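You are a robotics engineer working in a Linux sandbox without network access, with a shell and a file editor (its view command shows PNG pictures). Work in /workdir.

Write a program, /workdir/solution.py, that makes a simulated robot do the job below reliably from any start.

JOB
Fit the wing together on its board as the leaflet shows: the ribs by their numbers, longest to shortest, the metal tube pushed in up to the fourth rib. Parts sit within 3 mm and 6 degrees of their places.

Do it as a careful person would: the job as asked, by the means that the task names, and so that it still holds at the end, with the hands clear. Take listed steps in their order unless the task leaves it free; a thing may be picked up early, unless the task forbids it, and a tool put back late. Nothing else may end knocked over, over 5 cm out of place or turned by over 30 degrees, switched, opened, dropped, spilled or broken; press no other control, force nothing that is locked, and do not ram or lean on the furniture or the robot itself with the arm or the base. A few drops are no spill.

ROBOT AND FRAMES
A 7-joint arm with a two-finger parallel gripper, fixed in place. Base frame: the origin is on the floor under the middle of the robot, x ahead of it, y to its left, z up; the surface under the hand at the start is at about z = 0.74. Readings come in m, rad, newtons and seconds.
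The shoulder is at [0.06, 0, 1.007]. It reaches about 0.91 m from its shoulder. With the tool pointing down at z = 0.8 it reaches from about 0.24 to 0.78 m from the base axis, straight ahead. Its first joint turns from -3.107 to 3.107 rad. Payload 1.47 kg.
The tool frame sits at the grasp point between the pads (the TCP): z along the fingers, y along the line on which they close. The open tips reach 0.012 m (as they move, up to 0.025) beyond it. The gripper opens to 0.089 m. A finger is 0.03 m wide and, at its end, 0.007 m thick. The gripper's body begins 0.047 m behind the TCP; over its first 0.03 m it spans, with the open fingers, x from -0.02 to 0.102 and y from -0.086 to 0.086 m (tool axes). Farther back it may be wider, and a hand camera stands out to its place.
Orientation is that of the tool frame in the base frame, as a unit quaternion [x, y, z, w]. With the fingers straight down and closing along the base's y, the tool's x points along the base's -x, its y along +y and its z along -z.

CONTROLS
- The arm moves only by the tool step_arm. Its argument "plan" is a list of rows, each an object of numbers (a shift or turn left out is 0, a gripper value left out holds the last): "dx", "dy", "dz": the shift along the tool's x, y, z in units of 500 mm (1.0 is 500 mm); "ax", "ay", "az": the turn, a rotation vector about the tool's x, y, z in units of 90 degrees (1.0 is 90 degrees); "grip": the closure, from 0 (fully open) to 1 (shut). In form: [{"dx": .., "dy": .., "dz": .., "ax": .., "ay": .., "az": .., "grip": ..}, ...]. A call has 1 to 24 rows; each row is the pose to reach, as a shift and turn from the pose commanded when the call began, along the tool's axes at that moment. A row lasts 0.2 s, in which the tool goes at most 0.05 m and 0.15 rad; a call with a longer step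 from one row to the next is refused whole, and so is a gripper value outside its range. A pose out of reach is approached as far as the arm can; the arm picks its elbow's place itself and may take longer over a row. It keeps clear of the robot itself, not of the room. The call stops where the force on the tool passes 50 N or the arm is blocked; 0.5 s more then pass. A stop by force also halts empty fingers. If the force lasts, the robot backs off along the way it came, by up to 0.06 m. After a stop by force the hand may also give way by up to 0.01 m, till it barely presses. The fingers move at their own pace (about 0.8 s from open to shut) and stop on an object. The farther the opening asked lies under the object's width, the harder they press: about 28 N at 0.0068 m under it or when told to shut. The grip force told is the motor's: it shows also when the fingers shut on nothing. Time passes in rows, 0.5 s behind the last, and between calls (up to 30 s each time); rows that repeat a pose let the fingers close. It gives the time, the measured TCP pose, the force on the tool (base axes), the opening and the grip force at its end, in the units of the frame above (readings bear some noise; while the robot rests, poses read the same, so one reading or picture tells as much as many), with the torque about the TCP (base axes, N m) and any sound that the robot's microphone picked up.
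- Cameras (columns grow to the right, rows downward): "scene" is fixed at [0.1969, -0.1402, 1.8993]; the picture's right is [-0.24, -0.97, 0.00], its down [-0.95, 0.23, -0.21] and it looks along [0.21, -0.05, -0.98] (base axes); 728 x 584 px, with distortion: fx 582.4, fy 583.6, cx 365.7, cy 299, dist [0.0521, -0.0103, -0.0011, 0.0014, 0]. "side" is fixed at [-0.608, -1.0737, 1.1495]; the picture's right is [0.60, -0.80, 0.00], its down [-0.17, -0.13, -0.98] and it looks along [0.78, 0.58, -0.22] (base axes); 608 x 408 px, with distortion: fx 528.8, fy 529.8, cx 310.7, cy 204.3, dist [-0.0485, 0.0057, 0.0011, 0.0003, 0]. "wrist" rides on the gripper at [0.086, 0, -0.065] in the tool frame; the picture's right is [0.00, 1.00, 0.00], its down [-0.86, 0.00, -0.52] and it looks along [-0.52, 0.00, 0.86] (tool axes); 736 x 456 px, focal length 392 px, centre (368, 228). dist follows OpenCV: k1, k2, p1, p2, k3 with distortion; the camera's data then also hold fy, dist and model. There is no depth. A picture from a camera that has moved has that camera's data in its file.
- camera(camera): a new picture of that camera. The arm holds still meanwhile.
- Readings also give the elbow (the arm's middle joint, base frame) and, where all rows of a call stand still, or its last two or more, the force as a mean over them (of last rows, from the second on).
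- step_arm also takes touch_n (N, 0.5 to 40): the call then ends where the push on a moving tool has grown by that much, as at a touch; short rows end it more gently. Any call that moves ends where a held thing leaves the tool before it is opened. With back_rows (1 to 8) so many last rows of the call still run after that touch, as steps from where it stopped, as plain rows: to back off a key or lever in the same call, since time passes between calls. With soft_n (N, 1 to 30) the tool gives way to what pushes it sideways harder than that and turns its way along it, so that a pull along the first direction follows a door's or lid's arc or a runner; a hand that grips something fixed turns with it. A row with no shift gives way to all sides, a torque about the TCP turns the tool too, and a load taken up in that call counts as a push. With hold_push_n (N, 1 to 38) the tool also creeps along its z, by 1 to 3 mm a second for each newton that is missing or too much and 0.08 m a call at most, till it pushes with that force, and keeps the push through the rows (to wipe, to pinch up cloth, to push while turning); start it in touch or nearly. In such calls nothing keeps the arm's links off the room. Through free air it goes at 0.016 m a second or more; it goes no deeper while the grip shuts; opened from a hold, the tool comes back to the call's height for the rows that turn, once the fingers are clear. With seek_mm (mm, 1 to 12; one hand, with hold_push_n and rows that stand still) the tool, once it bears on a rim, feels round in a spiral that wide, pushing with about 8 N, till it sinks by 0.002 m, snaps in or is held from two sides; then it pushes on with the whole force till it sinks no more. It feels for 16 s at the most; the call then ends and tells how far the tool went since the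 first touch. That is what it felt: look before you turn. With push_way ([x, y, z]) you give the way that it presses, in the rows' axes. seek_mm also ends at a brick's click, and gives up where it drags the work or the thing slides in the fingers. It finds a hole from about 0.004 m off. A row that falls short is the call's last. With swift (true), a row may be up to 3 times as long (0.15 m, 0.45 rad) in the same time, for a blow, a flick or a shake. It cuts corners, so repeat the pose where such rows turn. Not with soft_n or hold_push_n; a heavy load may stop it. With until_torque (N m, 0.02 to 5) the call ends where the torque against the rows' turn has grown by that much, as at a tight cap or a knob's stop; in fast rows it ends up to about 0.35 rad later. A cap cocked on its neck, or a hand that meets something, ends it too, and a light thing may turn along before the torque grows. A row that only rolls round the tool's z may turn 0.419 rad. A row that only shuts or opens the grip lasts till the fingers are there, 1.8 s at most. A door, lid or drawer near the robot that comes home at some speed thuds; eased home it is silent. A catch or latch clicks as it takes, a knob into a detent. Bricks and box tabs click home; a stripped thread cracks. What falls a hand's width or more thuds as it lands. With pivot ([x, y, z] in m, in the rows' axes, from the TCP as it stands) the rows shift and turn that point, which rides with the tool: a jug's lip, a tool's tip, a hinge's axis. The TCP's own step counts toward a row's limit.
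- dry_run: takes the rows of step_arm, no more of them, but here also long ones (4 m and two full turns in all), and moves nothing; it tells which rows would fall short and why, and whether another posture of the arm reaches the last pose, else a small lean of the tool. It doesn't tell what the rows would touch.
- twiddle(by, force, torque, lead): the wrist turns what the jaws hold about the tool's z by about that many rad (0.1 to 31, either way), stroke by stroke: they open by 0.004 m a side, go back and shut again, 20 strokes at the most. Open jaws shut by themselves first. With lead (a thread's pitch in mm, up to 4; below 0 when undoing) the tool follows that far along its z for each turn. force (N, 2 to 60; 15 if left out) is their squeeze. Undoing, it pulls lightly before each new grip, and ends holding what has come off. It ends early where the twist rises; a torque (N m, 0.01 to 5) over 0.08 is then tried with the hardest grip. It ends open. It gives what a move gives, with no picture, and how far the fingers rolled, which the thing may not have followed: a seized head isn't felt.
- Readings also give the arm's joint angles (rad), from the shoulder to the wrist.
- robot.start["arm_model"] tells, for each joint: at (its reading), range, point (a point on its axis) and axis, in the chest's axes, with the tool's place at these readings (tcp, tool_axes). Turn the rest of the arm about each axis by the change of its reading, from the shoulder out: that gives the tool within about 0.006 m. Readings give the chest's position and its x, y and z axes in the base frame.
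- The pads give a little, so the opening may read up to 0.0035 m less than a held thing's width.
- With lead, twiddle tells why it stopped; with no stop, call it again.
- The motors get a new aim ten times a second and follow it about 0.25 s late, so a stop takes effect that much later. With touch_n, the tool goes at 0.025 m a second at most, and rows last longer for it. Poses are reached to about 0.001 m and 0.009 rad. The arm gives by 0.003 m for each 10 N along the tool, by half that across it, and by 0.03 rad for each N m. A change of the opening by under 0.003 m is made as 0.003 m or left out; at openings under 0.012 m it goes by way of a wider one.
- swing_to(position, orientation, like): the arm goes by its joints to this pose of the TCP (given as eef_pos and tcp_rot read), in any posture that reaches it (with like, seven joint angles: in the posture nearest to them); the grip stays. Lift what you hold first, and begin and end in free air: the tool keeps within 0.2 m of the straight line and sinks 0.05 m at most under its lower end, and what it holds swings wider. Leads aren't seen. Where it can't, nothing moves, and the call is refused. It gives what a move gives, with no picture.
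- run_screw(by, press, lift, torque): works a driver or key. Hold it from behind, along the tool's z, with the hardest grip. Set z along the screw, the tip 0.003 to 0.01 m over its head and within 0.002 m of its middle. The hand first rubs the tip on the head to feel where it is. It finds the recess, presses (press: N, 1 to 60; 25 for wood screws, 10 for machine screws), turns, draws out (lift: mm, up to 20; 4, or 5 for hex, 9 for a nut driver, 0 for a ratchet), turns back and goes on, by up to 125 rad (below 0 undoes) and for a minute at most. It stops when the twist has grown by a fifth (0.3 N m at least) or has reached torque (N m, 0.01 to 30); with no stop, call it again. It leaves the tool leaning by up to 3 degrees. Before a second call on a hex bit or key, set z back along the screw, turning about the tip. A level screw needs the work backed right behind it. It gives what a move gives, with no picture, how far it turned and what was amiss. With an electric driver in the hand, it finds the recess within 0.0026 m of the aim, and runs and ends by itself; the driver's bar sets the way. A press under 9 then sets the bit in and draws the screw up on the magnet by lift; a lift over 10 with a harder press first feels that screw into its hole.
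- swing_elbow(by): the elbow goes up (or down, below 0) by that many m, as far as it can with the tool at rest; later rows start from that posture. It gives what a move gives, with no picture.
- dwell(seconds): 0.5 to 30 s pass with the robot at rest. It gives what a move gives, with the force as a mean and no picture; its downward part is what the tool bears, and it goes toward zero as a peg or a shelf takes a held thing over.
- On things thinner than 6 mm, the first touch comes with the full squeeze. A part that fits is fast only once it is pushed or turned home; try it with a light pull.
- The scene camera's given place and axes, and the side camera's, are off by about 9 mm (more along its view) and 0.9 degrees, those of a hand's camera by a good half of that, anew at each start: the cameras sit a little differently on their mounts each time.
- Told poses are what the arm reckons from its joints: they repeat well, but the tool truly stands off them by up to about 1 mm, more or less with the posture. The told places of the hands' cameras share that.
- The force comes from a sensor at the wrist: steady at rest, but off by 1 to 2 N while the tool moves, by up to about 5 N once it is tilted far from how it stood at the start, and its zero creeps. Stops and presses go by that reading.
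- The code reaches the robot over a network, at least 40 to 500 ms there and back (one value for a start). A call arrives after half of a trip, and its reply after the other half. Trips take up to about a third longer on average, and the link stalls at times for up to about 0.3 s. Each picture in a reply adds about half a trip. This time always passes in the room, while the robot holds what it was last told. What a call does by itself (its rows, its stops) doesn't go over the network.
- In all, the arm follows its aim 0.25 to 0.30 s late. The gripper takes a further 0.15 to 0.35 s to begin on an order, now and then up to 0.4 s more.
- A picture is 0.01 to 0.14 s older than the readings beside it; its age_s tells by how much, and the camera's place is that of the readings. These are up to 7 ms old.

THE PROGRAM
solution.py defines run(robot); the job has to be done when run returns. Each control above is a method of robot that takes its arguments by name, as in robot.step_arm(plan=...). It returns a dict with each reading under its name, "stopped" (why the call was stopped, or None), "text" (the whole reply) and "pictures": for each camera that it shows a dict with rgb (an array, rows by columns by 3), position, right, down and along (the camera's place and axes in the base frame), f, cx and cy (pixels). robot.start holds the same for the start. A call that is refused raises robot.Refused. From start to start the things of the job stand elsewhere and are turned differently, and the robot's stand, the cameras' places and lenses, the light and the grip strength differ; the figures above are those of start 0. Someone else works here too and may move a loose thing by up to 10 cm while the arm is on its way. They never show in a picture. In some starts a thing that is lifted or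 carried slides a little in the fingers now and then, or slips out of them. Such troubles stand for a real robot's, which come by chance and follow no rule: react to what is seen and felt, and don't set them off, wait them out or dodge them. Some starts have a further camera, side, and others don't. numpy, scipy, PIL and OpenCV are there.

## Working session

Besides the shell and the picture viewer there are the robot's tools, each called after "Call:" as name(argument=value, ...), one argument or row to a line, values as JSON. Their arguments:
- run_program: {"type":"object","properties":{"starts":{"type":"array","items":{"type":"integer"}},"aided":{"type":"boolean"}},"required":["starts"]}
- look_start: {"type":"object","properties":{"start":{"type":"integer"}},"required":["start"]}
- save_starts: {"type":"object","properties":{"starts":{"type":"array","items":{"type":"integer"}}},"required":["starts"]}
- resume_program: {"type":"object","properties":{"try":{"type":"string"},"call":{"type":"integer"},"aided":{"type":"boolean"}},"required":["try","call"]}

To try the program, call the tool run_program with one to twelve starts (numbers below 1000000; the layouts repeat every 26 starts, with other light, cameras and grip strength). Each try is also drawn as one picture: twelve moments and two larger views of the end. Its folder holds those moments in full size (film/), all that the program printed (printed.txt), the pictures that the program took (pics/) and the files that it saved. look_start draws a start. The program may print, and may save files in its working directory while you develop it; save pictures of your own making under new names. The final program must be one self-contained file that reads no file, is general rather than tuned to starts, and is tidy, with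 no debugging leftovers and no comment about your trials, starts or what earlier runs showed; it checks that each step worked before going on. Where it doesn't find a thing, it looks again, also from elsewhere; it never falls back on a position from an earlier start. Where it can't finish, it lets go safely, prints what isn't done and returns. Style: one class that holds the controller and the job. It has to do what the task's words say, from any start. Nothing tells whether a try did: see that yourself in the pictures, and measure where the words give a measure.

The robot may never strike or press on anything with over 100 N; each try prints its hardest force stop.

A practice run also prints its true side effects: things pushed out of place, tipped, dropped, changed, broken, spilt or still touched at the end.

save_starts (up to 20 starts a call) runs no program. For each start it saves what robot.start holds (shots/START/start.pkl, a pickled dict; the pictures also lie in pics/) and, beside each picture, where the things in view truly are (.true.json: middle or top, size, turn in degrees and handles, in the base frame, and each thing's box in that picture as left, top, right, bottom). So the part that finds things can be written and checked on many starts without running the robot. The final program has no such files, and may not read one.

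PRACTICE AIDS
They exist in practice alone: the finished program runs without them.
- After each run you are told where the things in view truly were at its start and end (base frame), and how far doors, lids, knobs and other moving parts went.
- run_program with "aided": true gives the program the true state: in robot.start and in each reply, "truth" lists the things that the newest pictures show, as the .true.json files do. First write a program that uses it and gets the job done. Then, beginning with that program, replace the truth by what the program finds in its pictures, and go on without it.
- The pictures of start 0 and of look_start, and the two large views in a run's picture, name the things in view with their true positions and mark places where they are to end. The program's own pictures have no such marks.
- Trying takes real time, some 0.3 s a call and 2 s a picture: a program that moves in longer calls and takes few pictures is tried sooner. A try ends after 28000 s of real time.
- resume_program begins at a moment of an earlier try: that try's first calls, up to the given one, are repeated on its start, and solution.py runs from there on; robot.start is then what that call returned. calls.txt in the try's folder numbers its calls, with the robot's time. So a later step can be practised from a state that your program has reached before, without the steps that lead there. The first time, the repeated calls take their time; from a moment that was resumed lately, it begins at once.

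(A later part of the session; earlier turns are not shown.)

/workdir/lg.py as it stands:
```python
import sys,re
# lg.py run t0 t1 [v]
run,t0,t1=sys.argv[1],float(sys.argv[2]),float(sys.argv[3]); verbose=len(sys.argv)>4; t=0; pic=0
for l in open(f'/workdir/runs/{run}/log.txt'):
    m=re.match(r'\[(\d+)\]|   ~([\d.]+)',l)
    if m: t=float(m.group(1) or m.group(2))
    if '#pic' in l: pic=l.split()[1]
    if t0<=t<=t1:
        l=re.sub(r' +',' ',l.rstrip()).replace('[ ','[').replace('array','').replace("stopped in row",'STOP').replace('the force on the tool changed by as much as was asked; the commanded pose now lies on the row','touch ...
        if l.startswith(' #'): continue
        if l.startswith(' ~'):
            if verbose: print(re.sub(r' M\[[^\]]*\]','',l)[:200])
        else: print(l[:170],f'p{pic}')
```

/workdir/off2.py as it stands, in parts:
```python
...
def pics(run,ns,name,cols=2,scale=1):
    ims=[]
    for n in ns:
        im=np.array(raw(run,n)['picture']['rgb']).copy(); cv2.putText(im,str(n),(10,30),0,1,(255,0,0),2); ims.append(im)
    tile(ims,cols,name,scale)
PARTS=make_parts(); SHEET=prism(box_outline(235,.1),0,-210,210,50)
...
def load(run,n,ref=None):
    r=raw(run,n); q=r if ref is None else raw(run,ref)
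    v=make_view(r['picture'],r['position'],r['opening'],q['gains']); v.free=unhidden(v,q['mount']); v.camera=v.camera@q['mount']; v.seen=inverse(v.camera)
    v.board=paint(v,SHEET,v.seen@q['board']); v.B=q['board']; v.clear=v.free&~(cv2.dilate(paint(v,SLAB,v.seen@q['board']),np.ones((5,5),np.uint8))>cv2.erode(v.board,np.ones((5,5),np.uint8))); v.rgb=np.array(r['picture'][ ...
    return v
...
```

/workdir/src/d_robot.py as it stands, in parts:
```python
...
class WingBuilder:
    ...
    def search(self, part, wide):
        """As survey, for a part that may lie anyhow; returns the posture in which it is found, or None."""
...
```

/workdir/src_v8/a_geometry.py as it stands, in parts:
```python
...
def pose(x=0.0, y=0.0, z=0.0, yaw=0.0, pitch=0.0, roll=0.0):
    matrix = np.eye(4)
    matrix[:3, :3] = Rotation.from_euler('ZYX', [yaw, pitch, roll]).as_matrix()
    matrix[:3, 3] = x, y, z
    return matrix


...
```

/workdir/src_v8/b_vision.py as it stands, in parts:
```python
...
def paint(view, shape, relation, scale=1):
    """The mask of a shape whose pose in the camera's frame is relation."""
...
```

View /workdir/v/a.png

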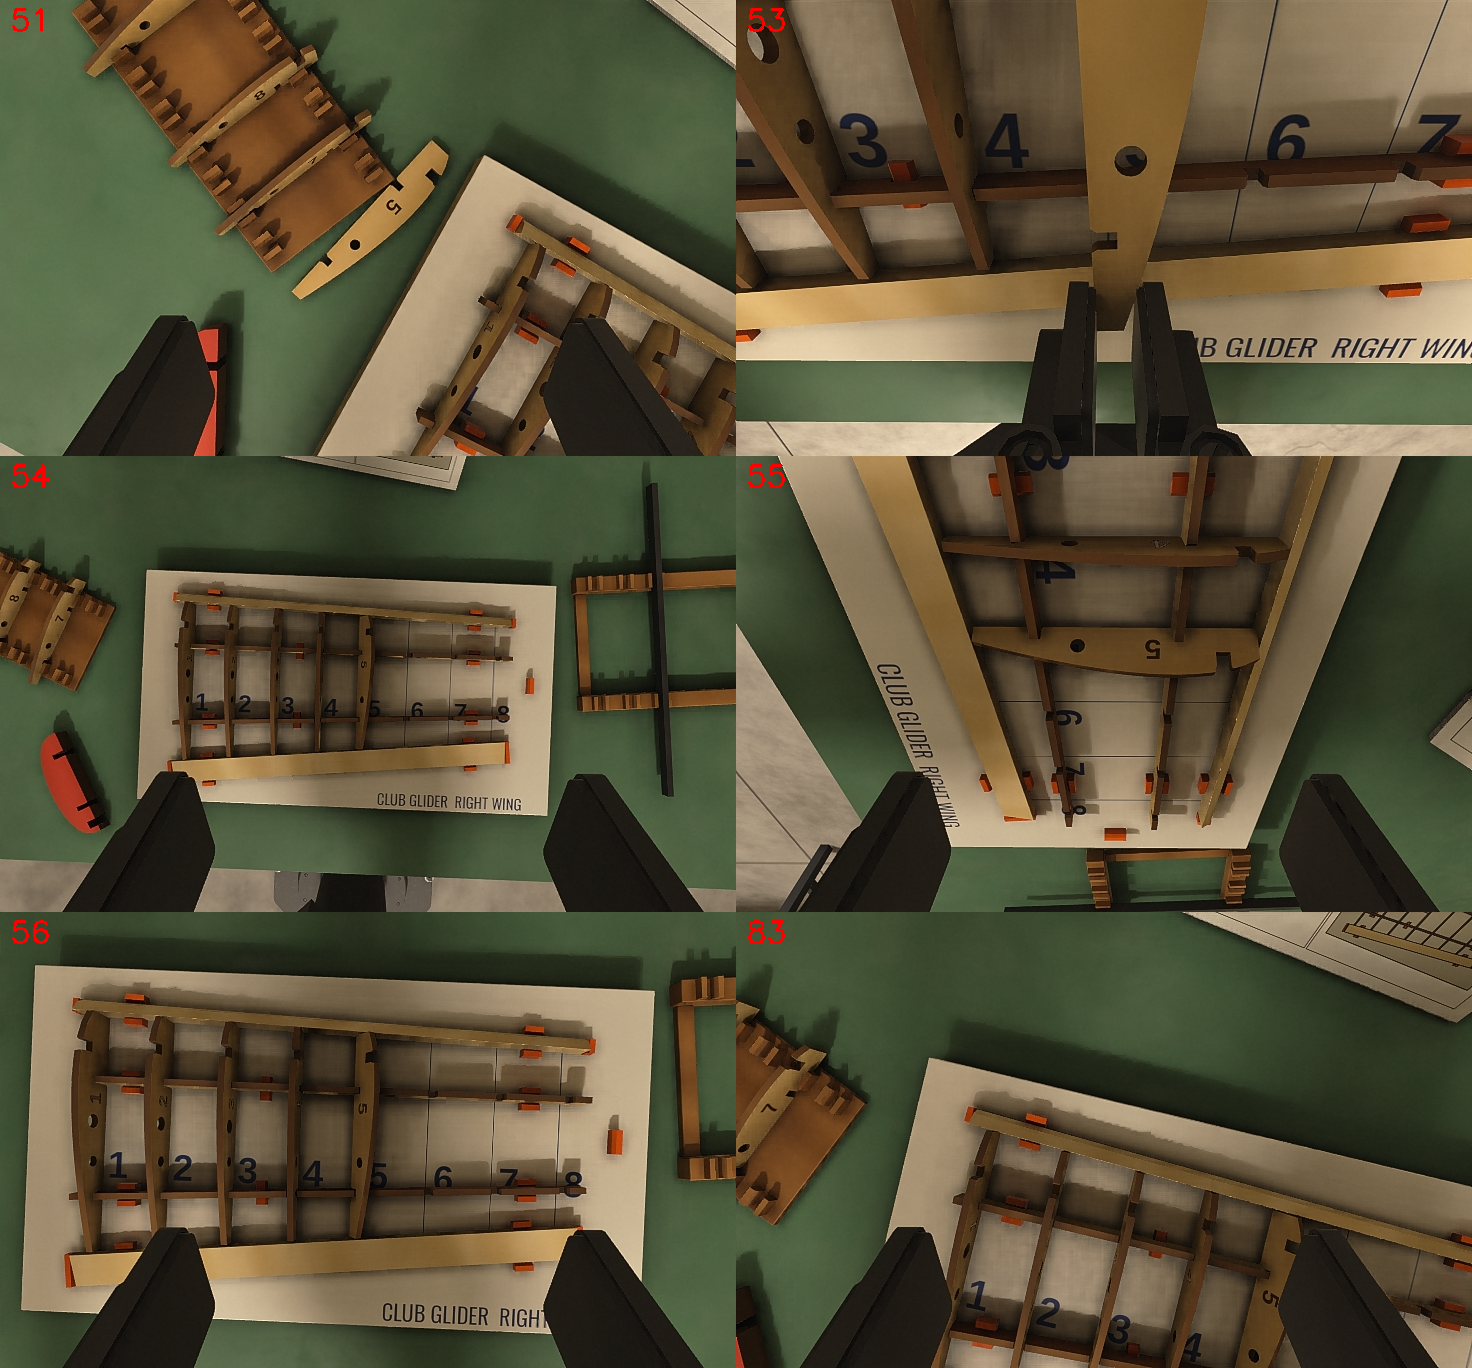

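```bash
cd /workdir && cat > t60.py <<'E'
import glob,re
for f in sorted(glob.glob('/workdir/runs/0[23]*/log.txt')):
    run=f.split('/')[3]
    if run<'025': continue
    L=open(f).read().split('\n'); pic=0
    for i,l in enumerate(L):
        if '#pic' in l: pic=int(l.split()[1])
        if 'identified' in l and '] grip' in L[i+1]:
            m=re.match(r'\[(\d+)\] identified (.*?) (-?\d+) \[(.*?)\] ypr\[(.*?)\] ([\d.]+)',l)
            o=None;end='ok'
            for k in L[i+2:]:
                g=re.search(r' o([\d.]+) g([\d.]+)',k)
                if g and float(g.group(2))>10 and o is None: o=float(g.group(1))
                if 'TROUBLE' in k: end=k.split('TROUBLE')[1][len(m.group(2))+1:]; break
                if '=====' in k: break
            print(m.group(6).ljust(5),run.replace('_start','/'),pic,m.group(2),m.group(3),'z',m.group(4).split()[2],'roll',m.group(5).split()[2],'w',L[i+1].split()[-1],'o',o,end[:25])
E
python t60.py > o0.txt; wc -l o0.txt; grep " rib" o0.txt | sort | cut -c1-100 | awk '$1<0.62 || ($6!=90 && $6!=-90) || $10>14 || $10<-14'
```

```text
504 o0.txt
0.41  032/78 57 rib 4 50 z 766.8 roll -23.8 w 7.9 o 0.0  the fingers did not get 
0.41  032/78 61 rib 4 50 z 768. roll -26.7 w 7.6 o 0.0  the fingers did not get 
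0.41  032/78 69 rib 4 -50 z 755.1 roll 7.8 w 20.9 o None  the fingers did not get 
0.41  032/78 73 rib 4 -50 z 766.9 roll 25.9 w 9.5 o 0.0  the fingers did not get 
0.41  032/78 99 rib 4 0 z 763. roll -0.1 w 4.0 o 7.1  the fingers did not get 
0.42  031/54 146 rib 8 50 z 767. roll 33. w 21.0 o 23.3  it had fallen over and i
0.42  032/78 103 rib 4 0 z 762.8 roll 0.1 w 4.0 o 5.6  the fingers did not get 
0.42  032/78 107 rib 4 50 z 766.4 roll -26.7 w 13.2 o 8.8  it had fallen over and i
0.42  032/78 91 rib 4 50 z 770.3 roll -29.9 w 9.8 o 2.4  the fingers did not get 
0.42  032/81 95 rib 5 90 z 762.4 roll 32.9 w 11.8 o None  the fingers did not get 
0.43  032/78 77 rib 4 50 z 787.4 roll -29.1 w 12.3 o 0.0  the fingers did not get 
0.43  032/78 95 rib 4 0 z 758.4 roll 0.1 w 4.0 o None  the fingers did not get 
0.43  032/81 119 rib 5 -90 z 762.9 roll -44. w 11.0 o 8.4  it slipped out of the fi
0.43  032/81 99 rib 5 90 z 764.1 roll 36.5 w 15.9 o None  the fingers did not get 
0.44  026/0 42 rib 2 -50 z 747.1 roll 18.7 w 14.3 o 4.0  it still lies on its sid
0.44  031/54 151 rib 8 90 z 774.2 roll 7.6 w 20.3 o 4.1  it had fallen over and i
0.44  032/78 81 rib 4 50 z 769.3 roll -26.5 w 9.4 o 0.0  the fingers did not get 
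0.44  032/81 107 rib 5 -90 z 763.2 roll -44.1 w 11.0 o None  the fingers did not get 
0.45  031/54 156 rib 8 90 z 775. roll 9.1 w 20.3 o 4.1  it had fallen over and i
0.45  032/78 112 rib 4 -50 z 785.6 roll 15.1 w 17.0 o 0.0  the fingers did not get 
0.45  032/81 111 rib 5 -90 z 762.5 roll -44.8 w 11.0 o 6.6  it slipped out of the fi
0.45  032/81 115 rib 5 -90 z 762.5 roll -46.5 w 13.4 o None  the fingers did not get 
0.45  032/81 123 rib 5 90 z 762.7 roll 36.4 w 19.2 o None  the fingers did not get 
0.45  032/81 87 rib 5 50 z 768. roll -27.7 w 9.5 o 0.0  the fingers did not get 
0.46  032/81 103 rib 5 -90 z 762.8 roll -42.9 w 11.1 o 0.0  the fingers did not get 
0.46  032/81 60 rib 5 50 z 735.7 roll -45.7 w 5.7 o None  the fingers did not get 
0.47  032/81 91 rib 5 -50 z 773. roll 9.7 w 11.4 o 0.0  the fingers did not get 
0.48  026/4 70 rib 6 90 z 773.7 roll 2.9 w 21.9 o 22.1 ok
0.49  030/48 113 rib 3 0 z 739.9 roll -0.1 w 4.0 o None  the fingers did not get 
0.49  031/54 166 rib 8 90 z 774.2 roll 7.5 w 20.3 o 4.1  it had fallen over and i
0.49  032/78 85 rib 4 -50 z 771.1 roll 15.4 w 16.6 o 6.4  it slipped out of the fi
0.5   026/6 80 rib 7 90 z 773.8 roll 2.7 w 21.1 o 21.1 ok
0.5   030/48 162 rib 3 0 z 740. roll 0.1 w 4.0 o None  the fingers did not get 
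0.5   030/48 170 rib 3 0 z 739.6 roll 0.1 w 4.0 o None  the fingers did not get 
0.5   030/48 54 rib 3 0 z 739.7 roll 0.1 w 4.0 o None  the fingers did not get 
0.5   030/48 58 rib 3 0 z 740.3 roll -0.2 w 4.0 o None  the fingers did not get 
0.5   031/54 161 rib 8 90 z 772. roll -11.5 w 20.3 o 22.8  it had fallen over and i
0.5   031/54 171 rib 8 50 z 766.9 roll 29.8 w 20.7 o 4.1  it had fallen over and i
0.5   031/54 176 rib 8 50 z 771. roll 48.1 w 20.7 o 4.1  it had fallen over and i
0.5   031/54 95 rib 7 50 z 766.5 roll -17.8 w 14.6 o 4.1  it had fallen over and i
0.5   032/81 83 rib 5 -50 z 771.2 roll 8.9 w 19.9 o 0.0  the fingers did not get 
0.51  030/43 76 rib 3 0 z 736.3 roll -0.2 w 4.0 o None  the fingers did not get 
0.51  030/48 166 rib 3 0 z 740.4 roll -0.2 w 4.0 o None  the fingers did not get 
0.51  030/48 50 rib 3 0 z 740. roll -0.1 w 4.0 o None  the fingers did not get 
0.51  031/54 181 rib 8 90 z 773.7 roll 9.1 w 20.3 o 4.1  it had fallen over and i
0.52  030/41 118 rib 4 0 z 762.7 roll 0.2 w 4.0 o 4.1  it does not sit in its p
0.52  031/54 186 rib 8 50 z 770.8 roll 47.9 w 20.7 o 4.1  it had fallen over and i
0.53  030/41 91 rib 4 0 z 762.6 roll 0.2 w 4.0 o 4.1  it does not sit in its p
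0.53  031/50 104 rib 8 0 z 773.4 roll -0. w 4.0 o 4.2 ok
0.53  031/54 191 rib 8 90 z 774.4 roll 9. w 20.3 o 4.1  it had fallen over and i
0.54  026/6 61 rib 6 90 z 773.2 roll 2.2 w 21.9 o 22.0 ok
0.54  030/41 109 rib 4 0 z 764.9 roll 0.3 w 4.0 o 4.1  it does not sit in its p
0.54  030/41 82 rib 4 0 z 765. roll 0.3 w 4.0 o 4.1  it does not sit in its p
0.55  030/41 136 rib 4 0 z 764.9 roll 0.3 w 4.0 o 4.1  it does not sit in its p
0.55  030/49 90 rib 5 0 z 765.7 roll 0.1 w 4.0 o 4.0  it does not sit in its p
0.55  032/72 107 rib 4 0 z 773.1 roll -0.6 w 4.0 o 4.0 ok
0.56  026/0 63 rib 3 0 z 764.3 roll -0. w 4.0 o 4.0  it does not sit in its p
0.57  026/0 84 rib 3 0 z 763.3 roll -0.2 w 4.0 o None  the fingers did not get 
0.57  030/41 100 rib 4 0 z 766.2 roll 0.3 w 4.0 o 4.1  it does not sit in its p
0.57  030/41 127 rib 4 0 z 766.2 roll 0.4 w 4.0 o 4.1  it does not sit in its p
0.57  030/41 73 rib 4 0 z 766.4 roll 0.3 w 4.0 o 4.1  it does not sit in its p
0.58  026/11 180 rib 7 90 z 776.6 roll 14.9 w 18.1 o 0.0  the fingers did not get 
0.58  031/63 115 rib 4 0 z 774. roll 0.1 w 4.0 o None  the fingers did not get 
0.64  031/54 78 rib 7 50 z 768.9 roll 33.9 w 21.8 o None  the fingers did not get 
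0.65  025/33 56 rib 4 0 z 740.5 roll -0. w 4.0 o None  the fingers did not get 
0.66  030/49 72 rib 5 0 z 763.8 roll -0.3 w 4.0 o 4.0  it does not sit in its p
0.67  031/54 82 rib 7 50 z 769. roll 33.5 w 21.4 o None  the fingers did not get 
0.68  032/72 54 rib 1 0 z 766.8 roll 0.2 w 4.0 o 4.0 ok
0.69  032/79 61 rib 4 0 z 772.4 roll 0. w 4.0 o 4.0 ok
0.7   031/54 100 rib 7 0 z 766.4 roll 0. w 4.0 o 4.1 ok
0.7   031/54 90 rib 7 50 z 768.3 roll 38.1 w 18.1 o 18.0  it had fallen over and i
0.71  030/43 80 rib 3 0 z 766.7 roll 0.2 w 4.0 o 4.0 ok
0.71  031/54 74 rib 7 50 z 768.3 roll 38. w 20.4 o None  the fingers did not get 
0.72  026/0 100 rib 3 50 z 766.5 roll 38.1 w 25.0 o None  the fingers did not get 
0.73  026/0 49 rib 2 0 z 772.2 roll -0.1 w 4.0 o 4.0 ok
0.73  026/0 88 rib 3 50 z 766.7 roll 38.2 w 24.8 o None  the fingers did not get 
0.74  025/33 60 rib 4 0 z 740.3 roll -0. w 4.0 o None  the fingers did not get 
0.74  031/50 60 rib 2 0 z 766.6 roll 0.2 w 4.0 o 4.2 ok
0.75  025/33 64 rib 4 0 z 739.8 roll 0. w 4.0 o None  the fingers did not get 
0.75  030/49 79 rib 5 90 z 778.4 roll -28.7 w 21.8 o 4.0  it had fallen over and i
0.76  026/0 77 rib 3 -50 z 748.3 roll 39.4 w 7.9 o 4.0  it still lies on its sid
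0.77  025/33 72 rib 4 0 z 740.1 roll 0.1 w 4.0 o None  the fingers did not get 
0.77  026/0 70 rib 3 0 z 768.4 roll -0.8 w 4.0 o 4.0  it does not sit in its p
0.78  031/50 50 rib 2 50 z 745.6 roll -8.1 w 11.9 o 4.2  it had fallen over and i
0.8   025/33 76 rib 4 0 z 740.2 roll -0. w 4.0 o 4.0 ok
0.8   030/49 84 rib 5 -50 z 777.6 roll 47.4 w 5.1 o 4.0  it slipped out of the fi
0.81  025/33 68 rib 4 0 z 740.1 roll -0. w 4.0 o None  the fingers did not get 
0.81  030/41 61 rib 3 0 z 769.1 roll -0.1 w 4.0 o 4.1 ok
0.82  031/50 46 rib 2 90 z 755.1 roll -45.4 w 15.2 o None  the fingers did not get 
0.83  030/49 97 rib 5 -90 z 774.9 roll 26.6 w 19.3 o 4.0  it had fallen over and i
0.83  031/63 155 rib 4 50 z 780.5 roll -50.2 w 4.1 o None  it is no longer where it
0.84  031/63 139 rib 4 50 z 780.9 roll -50.2 w 4.1 o None  it is no longer where it
0.84  031/63 143 rib 4 50 z 780.4 roll -50.1 w 4.1 o None  it is no longer where it
0.84  031/63 151 rib 4 50 z 780.6 roll -50.2 w 4.1 o None  it is no longer where it
0.84  031/63 159 rib 4 50 z 780.3 roll -50.1 w 4.0 o None  it is no longer where it
0.85  031/63 119 rib 4 50 z 780.3 roll -50.2 w 4.1 o None  it is no longer where it
0.85  031/63 127 rib 4 50 z 780.9 roll -50.2 w 4.1 o None  it is no longer where it
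0.85  031/63 147 rib 4 50 z 780.6 roll -50.1 w 4.1 o None  it is no longer where it
0.86  025/35 58 rib 6 -50 z 745.6 roll -39.9 w 19.1 o 19.1  it still lies on its sid
0.86  031/63 131 rib 4 50 z 781.3 roll -50.4 w 4.2 o None  it is no longer where it
0.86  031/63 135 rib 4 50 z 780.3 roll -50.1 w 4.0 o None  it is no longer where it
0.87  031/63 123 rib 4 50 z 780.2 roll -50.1 w 4.0 o None  it is no longer where it
0.88  031/50 55 rib 2 -90 z 774. roll 35.9 w 23.0 o 4.2  it had fallen over and i
0.9   025/33 112 rib 6 50 z 728. roll -22.5 w 12.2 o None  it is no longer where it
0.9   031/50 67 rib 3 0 z 760.6 roll 0.1 w 4.0 o 4.2 ok
0.9   031/54 42 rib 2 0 z 759.5 roll 0.3 w 4.0 o 4.1 ok
0.9   032/67 67 rib 5 0 z 740.3 roll -0. w 4.0 o 4.0 ok
0.91  030/49 51 rib 5 50 z 768.8 roll 40.1 w 11.5 o 0.0  the fingers did not get 
0.92  031/61 61 rib 4 0 z 760.3 roll 0.3 w 4.0 o 4.0 ok
0.92  032/82 68 rib 5 50 z 768.5 roll 39.2 w 19.7 o 19.2  it had fallen over and i
0.93  030/49 59 rib 5 50 z 768.5 roll 39.7 w 15.3 o 14.7  it had fallen over and i
0.93  030/49 64 rib 5 50 z 770.6 roll 36.7 w 22.8 o 22.7  it does not sit in its p
0.93  032/79 56 rib 4 90 z 763.7 roll -20.1 w 20.8 o 4.0  it had fallen over and i
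0.93  032/80 109 rib 8 50 z 769.2 roll 39.8 w 20.3 o 20.3 ok
0.94  030/49 55 rib 5 90 z 777.3 roll 30. w 21.5 o None  the fingers did not get 
0.95  031/54 65 rib 7 90 z 776. roll -25.2 w 20.8 o 24.7  it had fallen over and i
0.95  032/69 45 rib 3 0 z 761.2 roll 0.2 w 4.0 o 4.0 ok
0.96  026/6 73 rib 7 50 z 751.2 roll 30.4 w 21.9 o 21.1  it still lies on its sid
0.96  030/43 42 rib 2 0 z 760.6 roll 0.1 w 4.0 o 4.0 ok
0.97  026/3 51 rib 1 -50 z 746.5 roll -40.6 w 22.2 o 22.1  it still lies on its sid
0.98  032/79 83 rib 8 0 z 740.1 roll 0.3 w 4.0 o 4.0 ok
0.98  032/80 92 rib 8 50 z 769.6 roll 39.8 w 17.1 o None  the fingers did not get 
0.99  026/9 48 rib 4 0 z 740.2 roll -0. w 4.0 o 4.0 ok
0.99  030/45 57 rib 7 0 z 740.2 roll -0.3 w 4.0 o 4.0 ok
0.99  030/9 48 rib 4 0 z 740.3 roll -0.1 w 4.0 o 4.0 ok
0.99  031/54 49 rib 3 0 z 740.2 roll 0.1 w 4.0 o 4.1 ok
```

```bash
cd /workdir && python lg.py 032_start78 395 560 | grep -v "=====" | cut -c1-170; python - <<'E'
from off2 import *
pics('032_start78',[52,53,54,57],'a',2,1)
E
```

```text
[402] board [-0.39 -0.07 -0.07 -0.24 0.23 -0.26] 381 p51
[402] inspected rib 3 [-0. -0. 1.2 -0. 3.9 -2.3] 119 1.5 p51
[402] grip 0.0 [1. 0. 31.6] ypr[0. 0. 180.] [445.4 109.7 775.6] ypr[-5.9 -0. -180. ] 4.0 p51
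[410] hover [-0.2 -0.1 0.2 0. 0. -0.1] 62 p52
[420] DROPPED rib 4 0.15 p52
[420] TROUBLE rib 4 dropped on purpose p52
[428] guesses [(1.47, ([515., -248.])), (1.48, ([426., -373.]))] p53
[444] identified rib 4 0 [419.4 -394.3 733.5] ypr[2.9 7.3 -0. ] 0.31 p55
[460] identified rib 4 50 [509.9 -241.6 766.8] ypr[88.3 4.3 -23.8] 0.41 p57
[460] grip 10.29 [-77.3 3.1 26. ] ypr[0. -9.7 180. ] [503.3 -316.8 795.7] ypr[87.4 -5.4 -174.3] 7.9 p57
[472] hover [-4.7 0.7 1. 0. -0. 4.9] 61 p58
[477] TROUBLE rib 4 the fingers did not get round it p58
[488] guesses [(1.5, ([514., -202.])), (1.82, ([425., -387.])), (1.42, ([490., -443.])), (1.48, ([369., -448.])), (1.44, ([517., -76.]))] p59
[502] identified rib 4 50 [510.9 -229.8 768. ] ypr[88.2 4.7 -26.7] 0.41 p61
[502] grip 9.99 [-77.3 2.8 25.9] ypr[0. -9.7 180. ] [504. -304.8 797. ] ypr[87.2 -5. -174.3] 7.6 p61
[512] hover [-8.2 1. 1.5 0. 0. 7.2] 66 p62
[517] TROUBLE rib 4 the fingers did not get round it p62
[528] guesses [(1.48, ([513., -202.])), (1.85, ([425., -385.])), (1.42, ([491., -443.])), (1.47, ([369., -450.]))] p63
[542] identified rib 4 50 [498.6 -222.9 769.8] ypr[-91.9 -0.1 -28.1] 0.39 p65
[557] identified rib 4 0 [433.3 -386.7 722.9] ypr[3.3 5.3 0.2] 0.35 p67
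```

View /workdir/v/a.png

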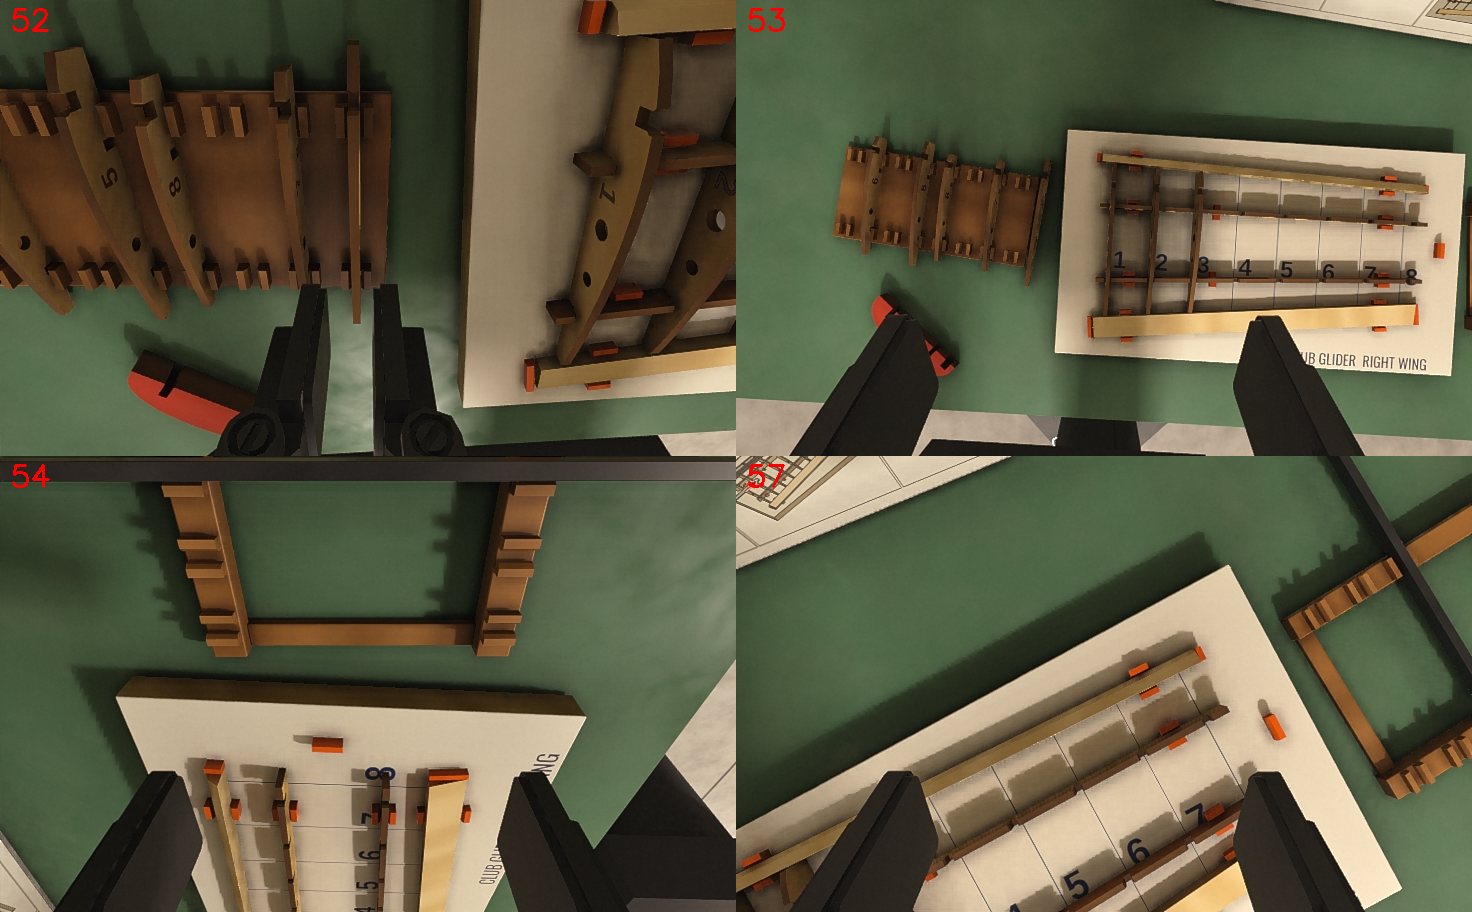

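```bash
cd /workdir && cat > t61.py <<'E'
from off2 import *
import re,sys
for f in sorted(glob.glob('/workdir/runs/0[23]*/log.txt'))[int(sys.argv[1])::2]:
    run=f.split('/')[3]
    if run<'025': continue
    L=open(f).read().split('\n'); pic=0; cnt={}
    for i,l in enumerate(L):
        if '#pic' in l: pic=int(l.split()[1])
        if 'identified' in l and '] grip' in L[i+1]:
            m=re.match(r'\[(\d+)\] identified (.*?) (-?\d+) \[(.*?)\] ypr\[(.*?)\] ([\d.]+)',l)
            cnt[m.group(2)]=cnt.get(m.group(2),0)+1
            if cnt[m.group(2)]>5: continue
            o=None;end='ok'
            for k in L[i+2:]:
                g=re.search(r' o([\d.]+) g([\d.]+)',k)
                if g and float(g.group(2))>10 and o is None: o=float(g.group(1))
                if 'TROUBLE' in k: end=k.split('TROUBLE')[1][len(m.group(2))+1:]; break
                if '=====' in k: break
            part=[p for p in PARTS if p.name==m.group(2)][0]
            po=min([part]+part.fallen,key=lambda p:abs(np.degrees(p.roll)-float(m.group(3))))
            place=pose(*map(float,m.group(4).split()),*np.radians(list(map(float,m.group(5).split()))))
            fr=[]
            for n in (pic,pic-1):
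                v=load(run,n); mask=(paint(v,po.shape,v.seen@place)>0)&v.free; fr.append(v.wing[mask].mean() if mask.any() else -1)
            print(f'{fr[0]:.2f} {fr[1]:.2f}',m.group(6).ljust(5),run.replace('_start','/'),pic,m.group(2),m.group(3),'z',m.group(4).split()[2],'roll',m.group(5).split()[2],'o',o,end[:25],flush=True)
E
(python t61.py 0 > o0.txt & python t61.py 1 > o1.txt; wait); cat o0.txt o1.txt | wc -l; cat o0.txt o1.txt | sort -r | head -60
```

```text
325
1.00 1.00 0.41  032/78 73 rib 4 -50 z 766.9 roll 25.9 o 0.0  the fingers did not get 
1.00 1.00 0.41  032/78 61 rib 4 50 z 768. roll -26.7 o 0.0  the fingers did not get 
1.00 0.98 0.41  032/78 57 rib 4 50 z 766.8 roll -23.8 o 0.0  the fingers did not get 
1.00 0.11 0.43  032/78 77 rib 4 50 z 787.4 roll -29.1 o 0.0  the fingers did not get 
0.79 1.00 0.5   032/81 83 rib 5 -50 z 771.2 roll 8.9 o 0.0  the fingers did not get 
0.75 1.00 0.41  032/78 69 rib 4 -50 z 755.1 roll 7.8 o None  the fingers did not get 
0.52 0.65 0.95  031/66 74 tip block 0 z 774.5 roll 3.2 o 24.8  it had fallen over and i
0.49 0.59 0.94  026/9 86 tip block 0 z 770.1 roll 10.9 o 0.0  the fingers did not get 
0.47 0.69 0.77  031/52 79 tip block 0 z 774.9 roll -9.3 o 30.0  it had fallen over and i
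0.46 1.00 0.45  032/81 87 rib 5 50 z 768. roll -27.7 o 0.0  the fingers did not get 
0.45 0.64 0.9   030/11 91 tip block 0 z 776.2 roll -7.7 o 24.7  it had fallen over and i
0.44 0.39 0.98  030/9 78 tip block 0 z 768.7 roll 3.2 o 24.4  it had fallen over and i
0.38 0.54 0.55  031/66 92 tube 0 z 780.7 roll -0. o 8.0  it had fallen over and i
0.35 0.67 0.66  030/49 72 rib 5 0 z 763.8 roll -0.3 o 4.0  it does not sit in its p
0.34 0.61 0.8   031/64 97 tip block 0 z 776.5 roll 14. o 29.7  it had fallen over and i
0.33 0.42 0.86  031/55 74 tip block 0 z 766.7 roll -7.3 o 29.6  it had fallen over and i
0.32 0.67 0.46  025/62 100 carbon spar 0 z 772.3 roll -0.1 o None  the fingers did not get 
0.32 0.65 0.59  025/36 94 carbon spar 0 z 772.2 roll -0.1 o None  the fingers did not get 
0.32 0.64 0.59  025/36 86 carbon spar 0 z 772.1 roll -0.1 o None  the fingers did not get 
0.32 0.64 0.46  025/62 86 carbon spar 0 z 772.5 roll 0. o None  the fingers did not get 
0.32 0.62 0.45  025/62 82 carbon spar 0 z 772.2 roll 0.1 o None  the fingers did not get 
0.32 0.57 0.53  025/38 133 carbon spar 0 z 772.2 roll -0.1 o None  the fingers did not get 
0.31 0.65 0.6   025/36 98 carbon spar 0 z 772.3 roll 0.1 o 5.9  it does not sit in its p
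0.31 0.62 0.54  025/34 94 carbon spar 0 z 772.3 roll 0. o None  the fingers did not get 
0.31 0.62 0.53  025/57 83 carbon spar 0 z 771.7 roll -0.1 o 6.1  it does not sit in its p
0.31 0.60 0.55  025/34 82 carbon spar 0 z 772.2 roll 0. o None  the fingers did not get 
0.31 0.60 0.54  025/39 123 carbon spar 0 z 771.8 roll -0. o None  the fingers did not get 
0.31 0.60 0.53  025/34 86 carbon spar 0 z 771.6 roll 0. o None  the fingers did not get 
0.31 0.59 0.44  025/37 193 carbon spar 0 z 772.4 roll -0.1 o 6.1  it does not sit in its p
0.31 0.59 0.42  025/38 126 carbon spar 0 z 772.6 roll -0.1 o 6.0  it does not sit in its p
0.31 0.59 0.42  025/37 186 carbon spar 0 z 771.8 roll -0.1 o 6.1  it does not sit in its p
0.31 0.54 0.58  025/35 117 carbon spar 0 z 771.3 roll -0.1 o None  the fingers did not get 
0.31 0.42 0.48  031/55 90 tube 0 z 777.4 roll -0. o 7.5  it had fallen over and i
0.30 0.66 0.48  025/62 104 carbon spar 0 z 772.8 roll -0. o 5.9  it does not sit in its p
0.30 0.65 0.43  025/57 101 carbon spar 0 z 772.4 roll 0. o None  the fingers did not get 
0.30 0.64 0.47  025/62 90 carbon spar 0 z 772.7 roll -0.1 o 5.9  it does not sit in its p
0.30 0.62 0.59  025/31 105 carbon spar 0 z 772.2 roll 0.1 o None  the fingers did not get 
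0.30 0.62 0.55  025/57 105 carbon spar 0 z 772.2 roll -0. o 6.1  it does not sit in its p
0.30 0.61 0.6   025/31 87 carbon spar 0 z 772.2 roll -0. o 6.0  it does not sit in its p
0.30 0.60 0.57  025/31 101 carbon spar 0 z 772.5 roll -0. o None  the fingers did not get 
0.30 0.60 0.55  025/39 127 carbon spar 0 z 771.8 roll 0. o 6.0  it does not sit in its p
0.30 0.60 0.53  025/34 90 carbon spar 0 z 772. roll -0. o None  the fingers did not get 
0.30 0.58 0.6   025/35 121 carbon spar 0 z 772.3 roll -0.1 o 5.9  it slipped out of the fi
0.30 0.55 0.41  025/38 172 carbon spar 0 z 772.1 roll 0.1 o 6.0  it does not sit in its p
0.29 0.79 0.58  031/63 115 rib 4 0 z 774. roll 0.1 o None  the fingers did not get 
0.29 0.61 0.6   025/31 109 carbon spar 0 z 772.3 roll -0. o 6.0  it does not sit in its p
0.29 0.61 0.57  025/34 98 carbon spar 0 z 772.2 roll 0. o 5.9  it does not sit in its p
0.29 0.59 0.48  025/57 94 carbon spar 0 z 771.6 roll -0.1 o None  the fingers did not get 
0.29 0.57 0.59  025/35 107 carbon spar 0 z 771.8 roll -0.1 o 5.9  the board is not where i
0.29 0.56 0.61  025/31 94 carbon spar 0 z 772.4 roll 0. o 6.0  it does not sit in its p
0.29 0.55 0.6   025/35 96 carbon spar 0 z 771.7 roll -0. o 5.9  it does not sit in its p
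0.29 0.55 0.4   025/57 90 carbon spar 0 z 773. roll 0. o None  the fingers did not get 
0.29 0.55 0.4   025/38 168 carbon spar 90 z 769. roll -0.1 o None  the fingers did not get 
0.28 0.60 0.57  025/39 138 carbon spar 0 z 771.7 roll 0. o 6.0  it does not sit in its p
0.28 0.60 0.57  025/36 82 carbon spar 0 z 772.5 roll 0. o None  the fingers did not get 
0.28 0.22 0.58  026/11 180 rib 7 90 z 776.6 roll 14.9 o 0.0  the fingers did not get 
0.27 0.53 0.57  032/67 134 carbon spar 0 z 772.3 roll -0. o 6.0  it does not sit in its p
0.27 0.51 0.59  032/67 123 carbon spar 0 z 772.2 roll 0.2 o 6.0  it does not sit in its p
0.27 0.47 0.58  032/67 156 carbon spar 0 z 772. roll 0.1 o 6.0  it does not sit in its p
0.27 0.39 0.46  025/42 96 carbon spar 0 z 764.9 roll -0. o 6.0  it does not sit in its p
```

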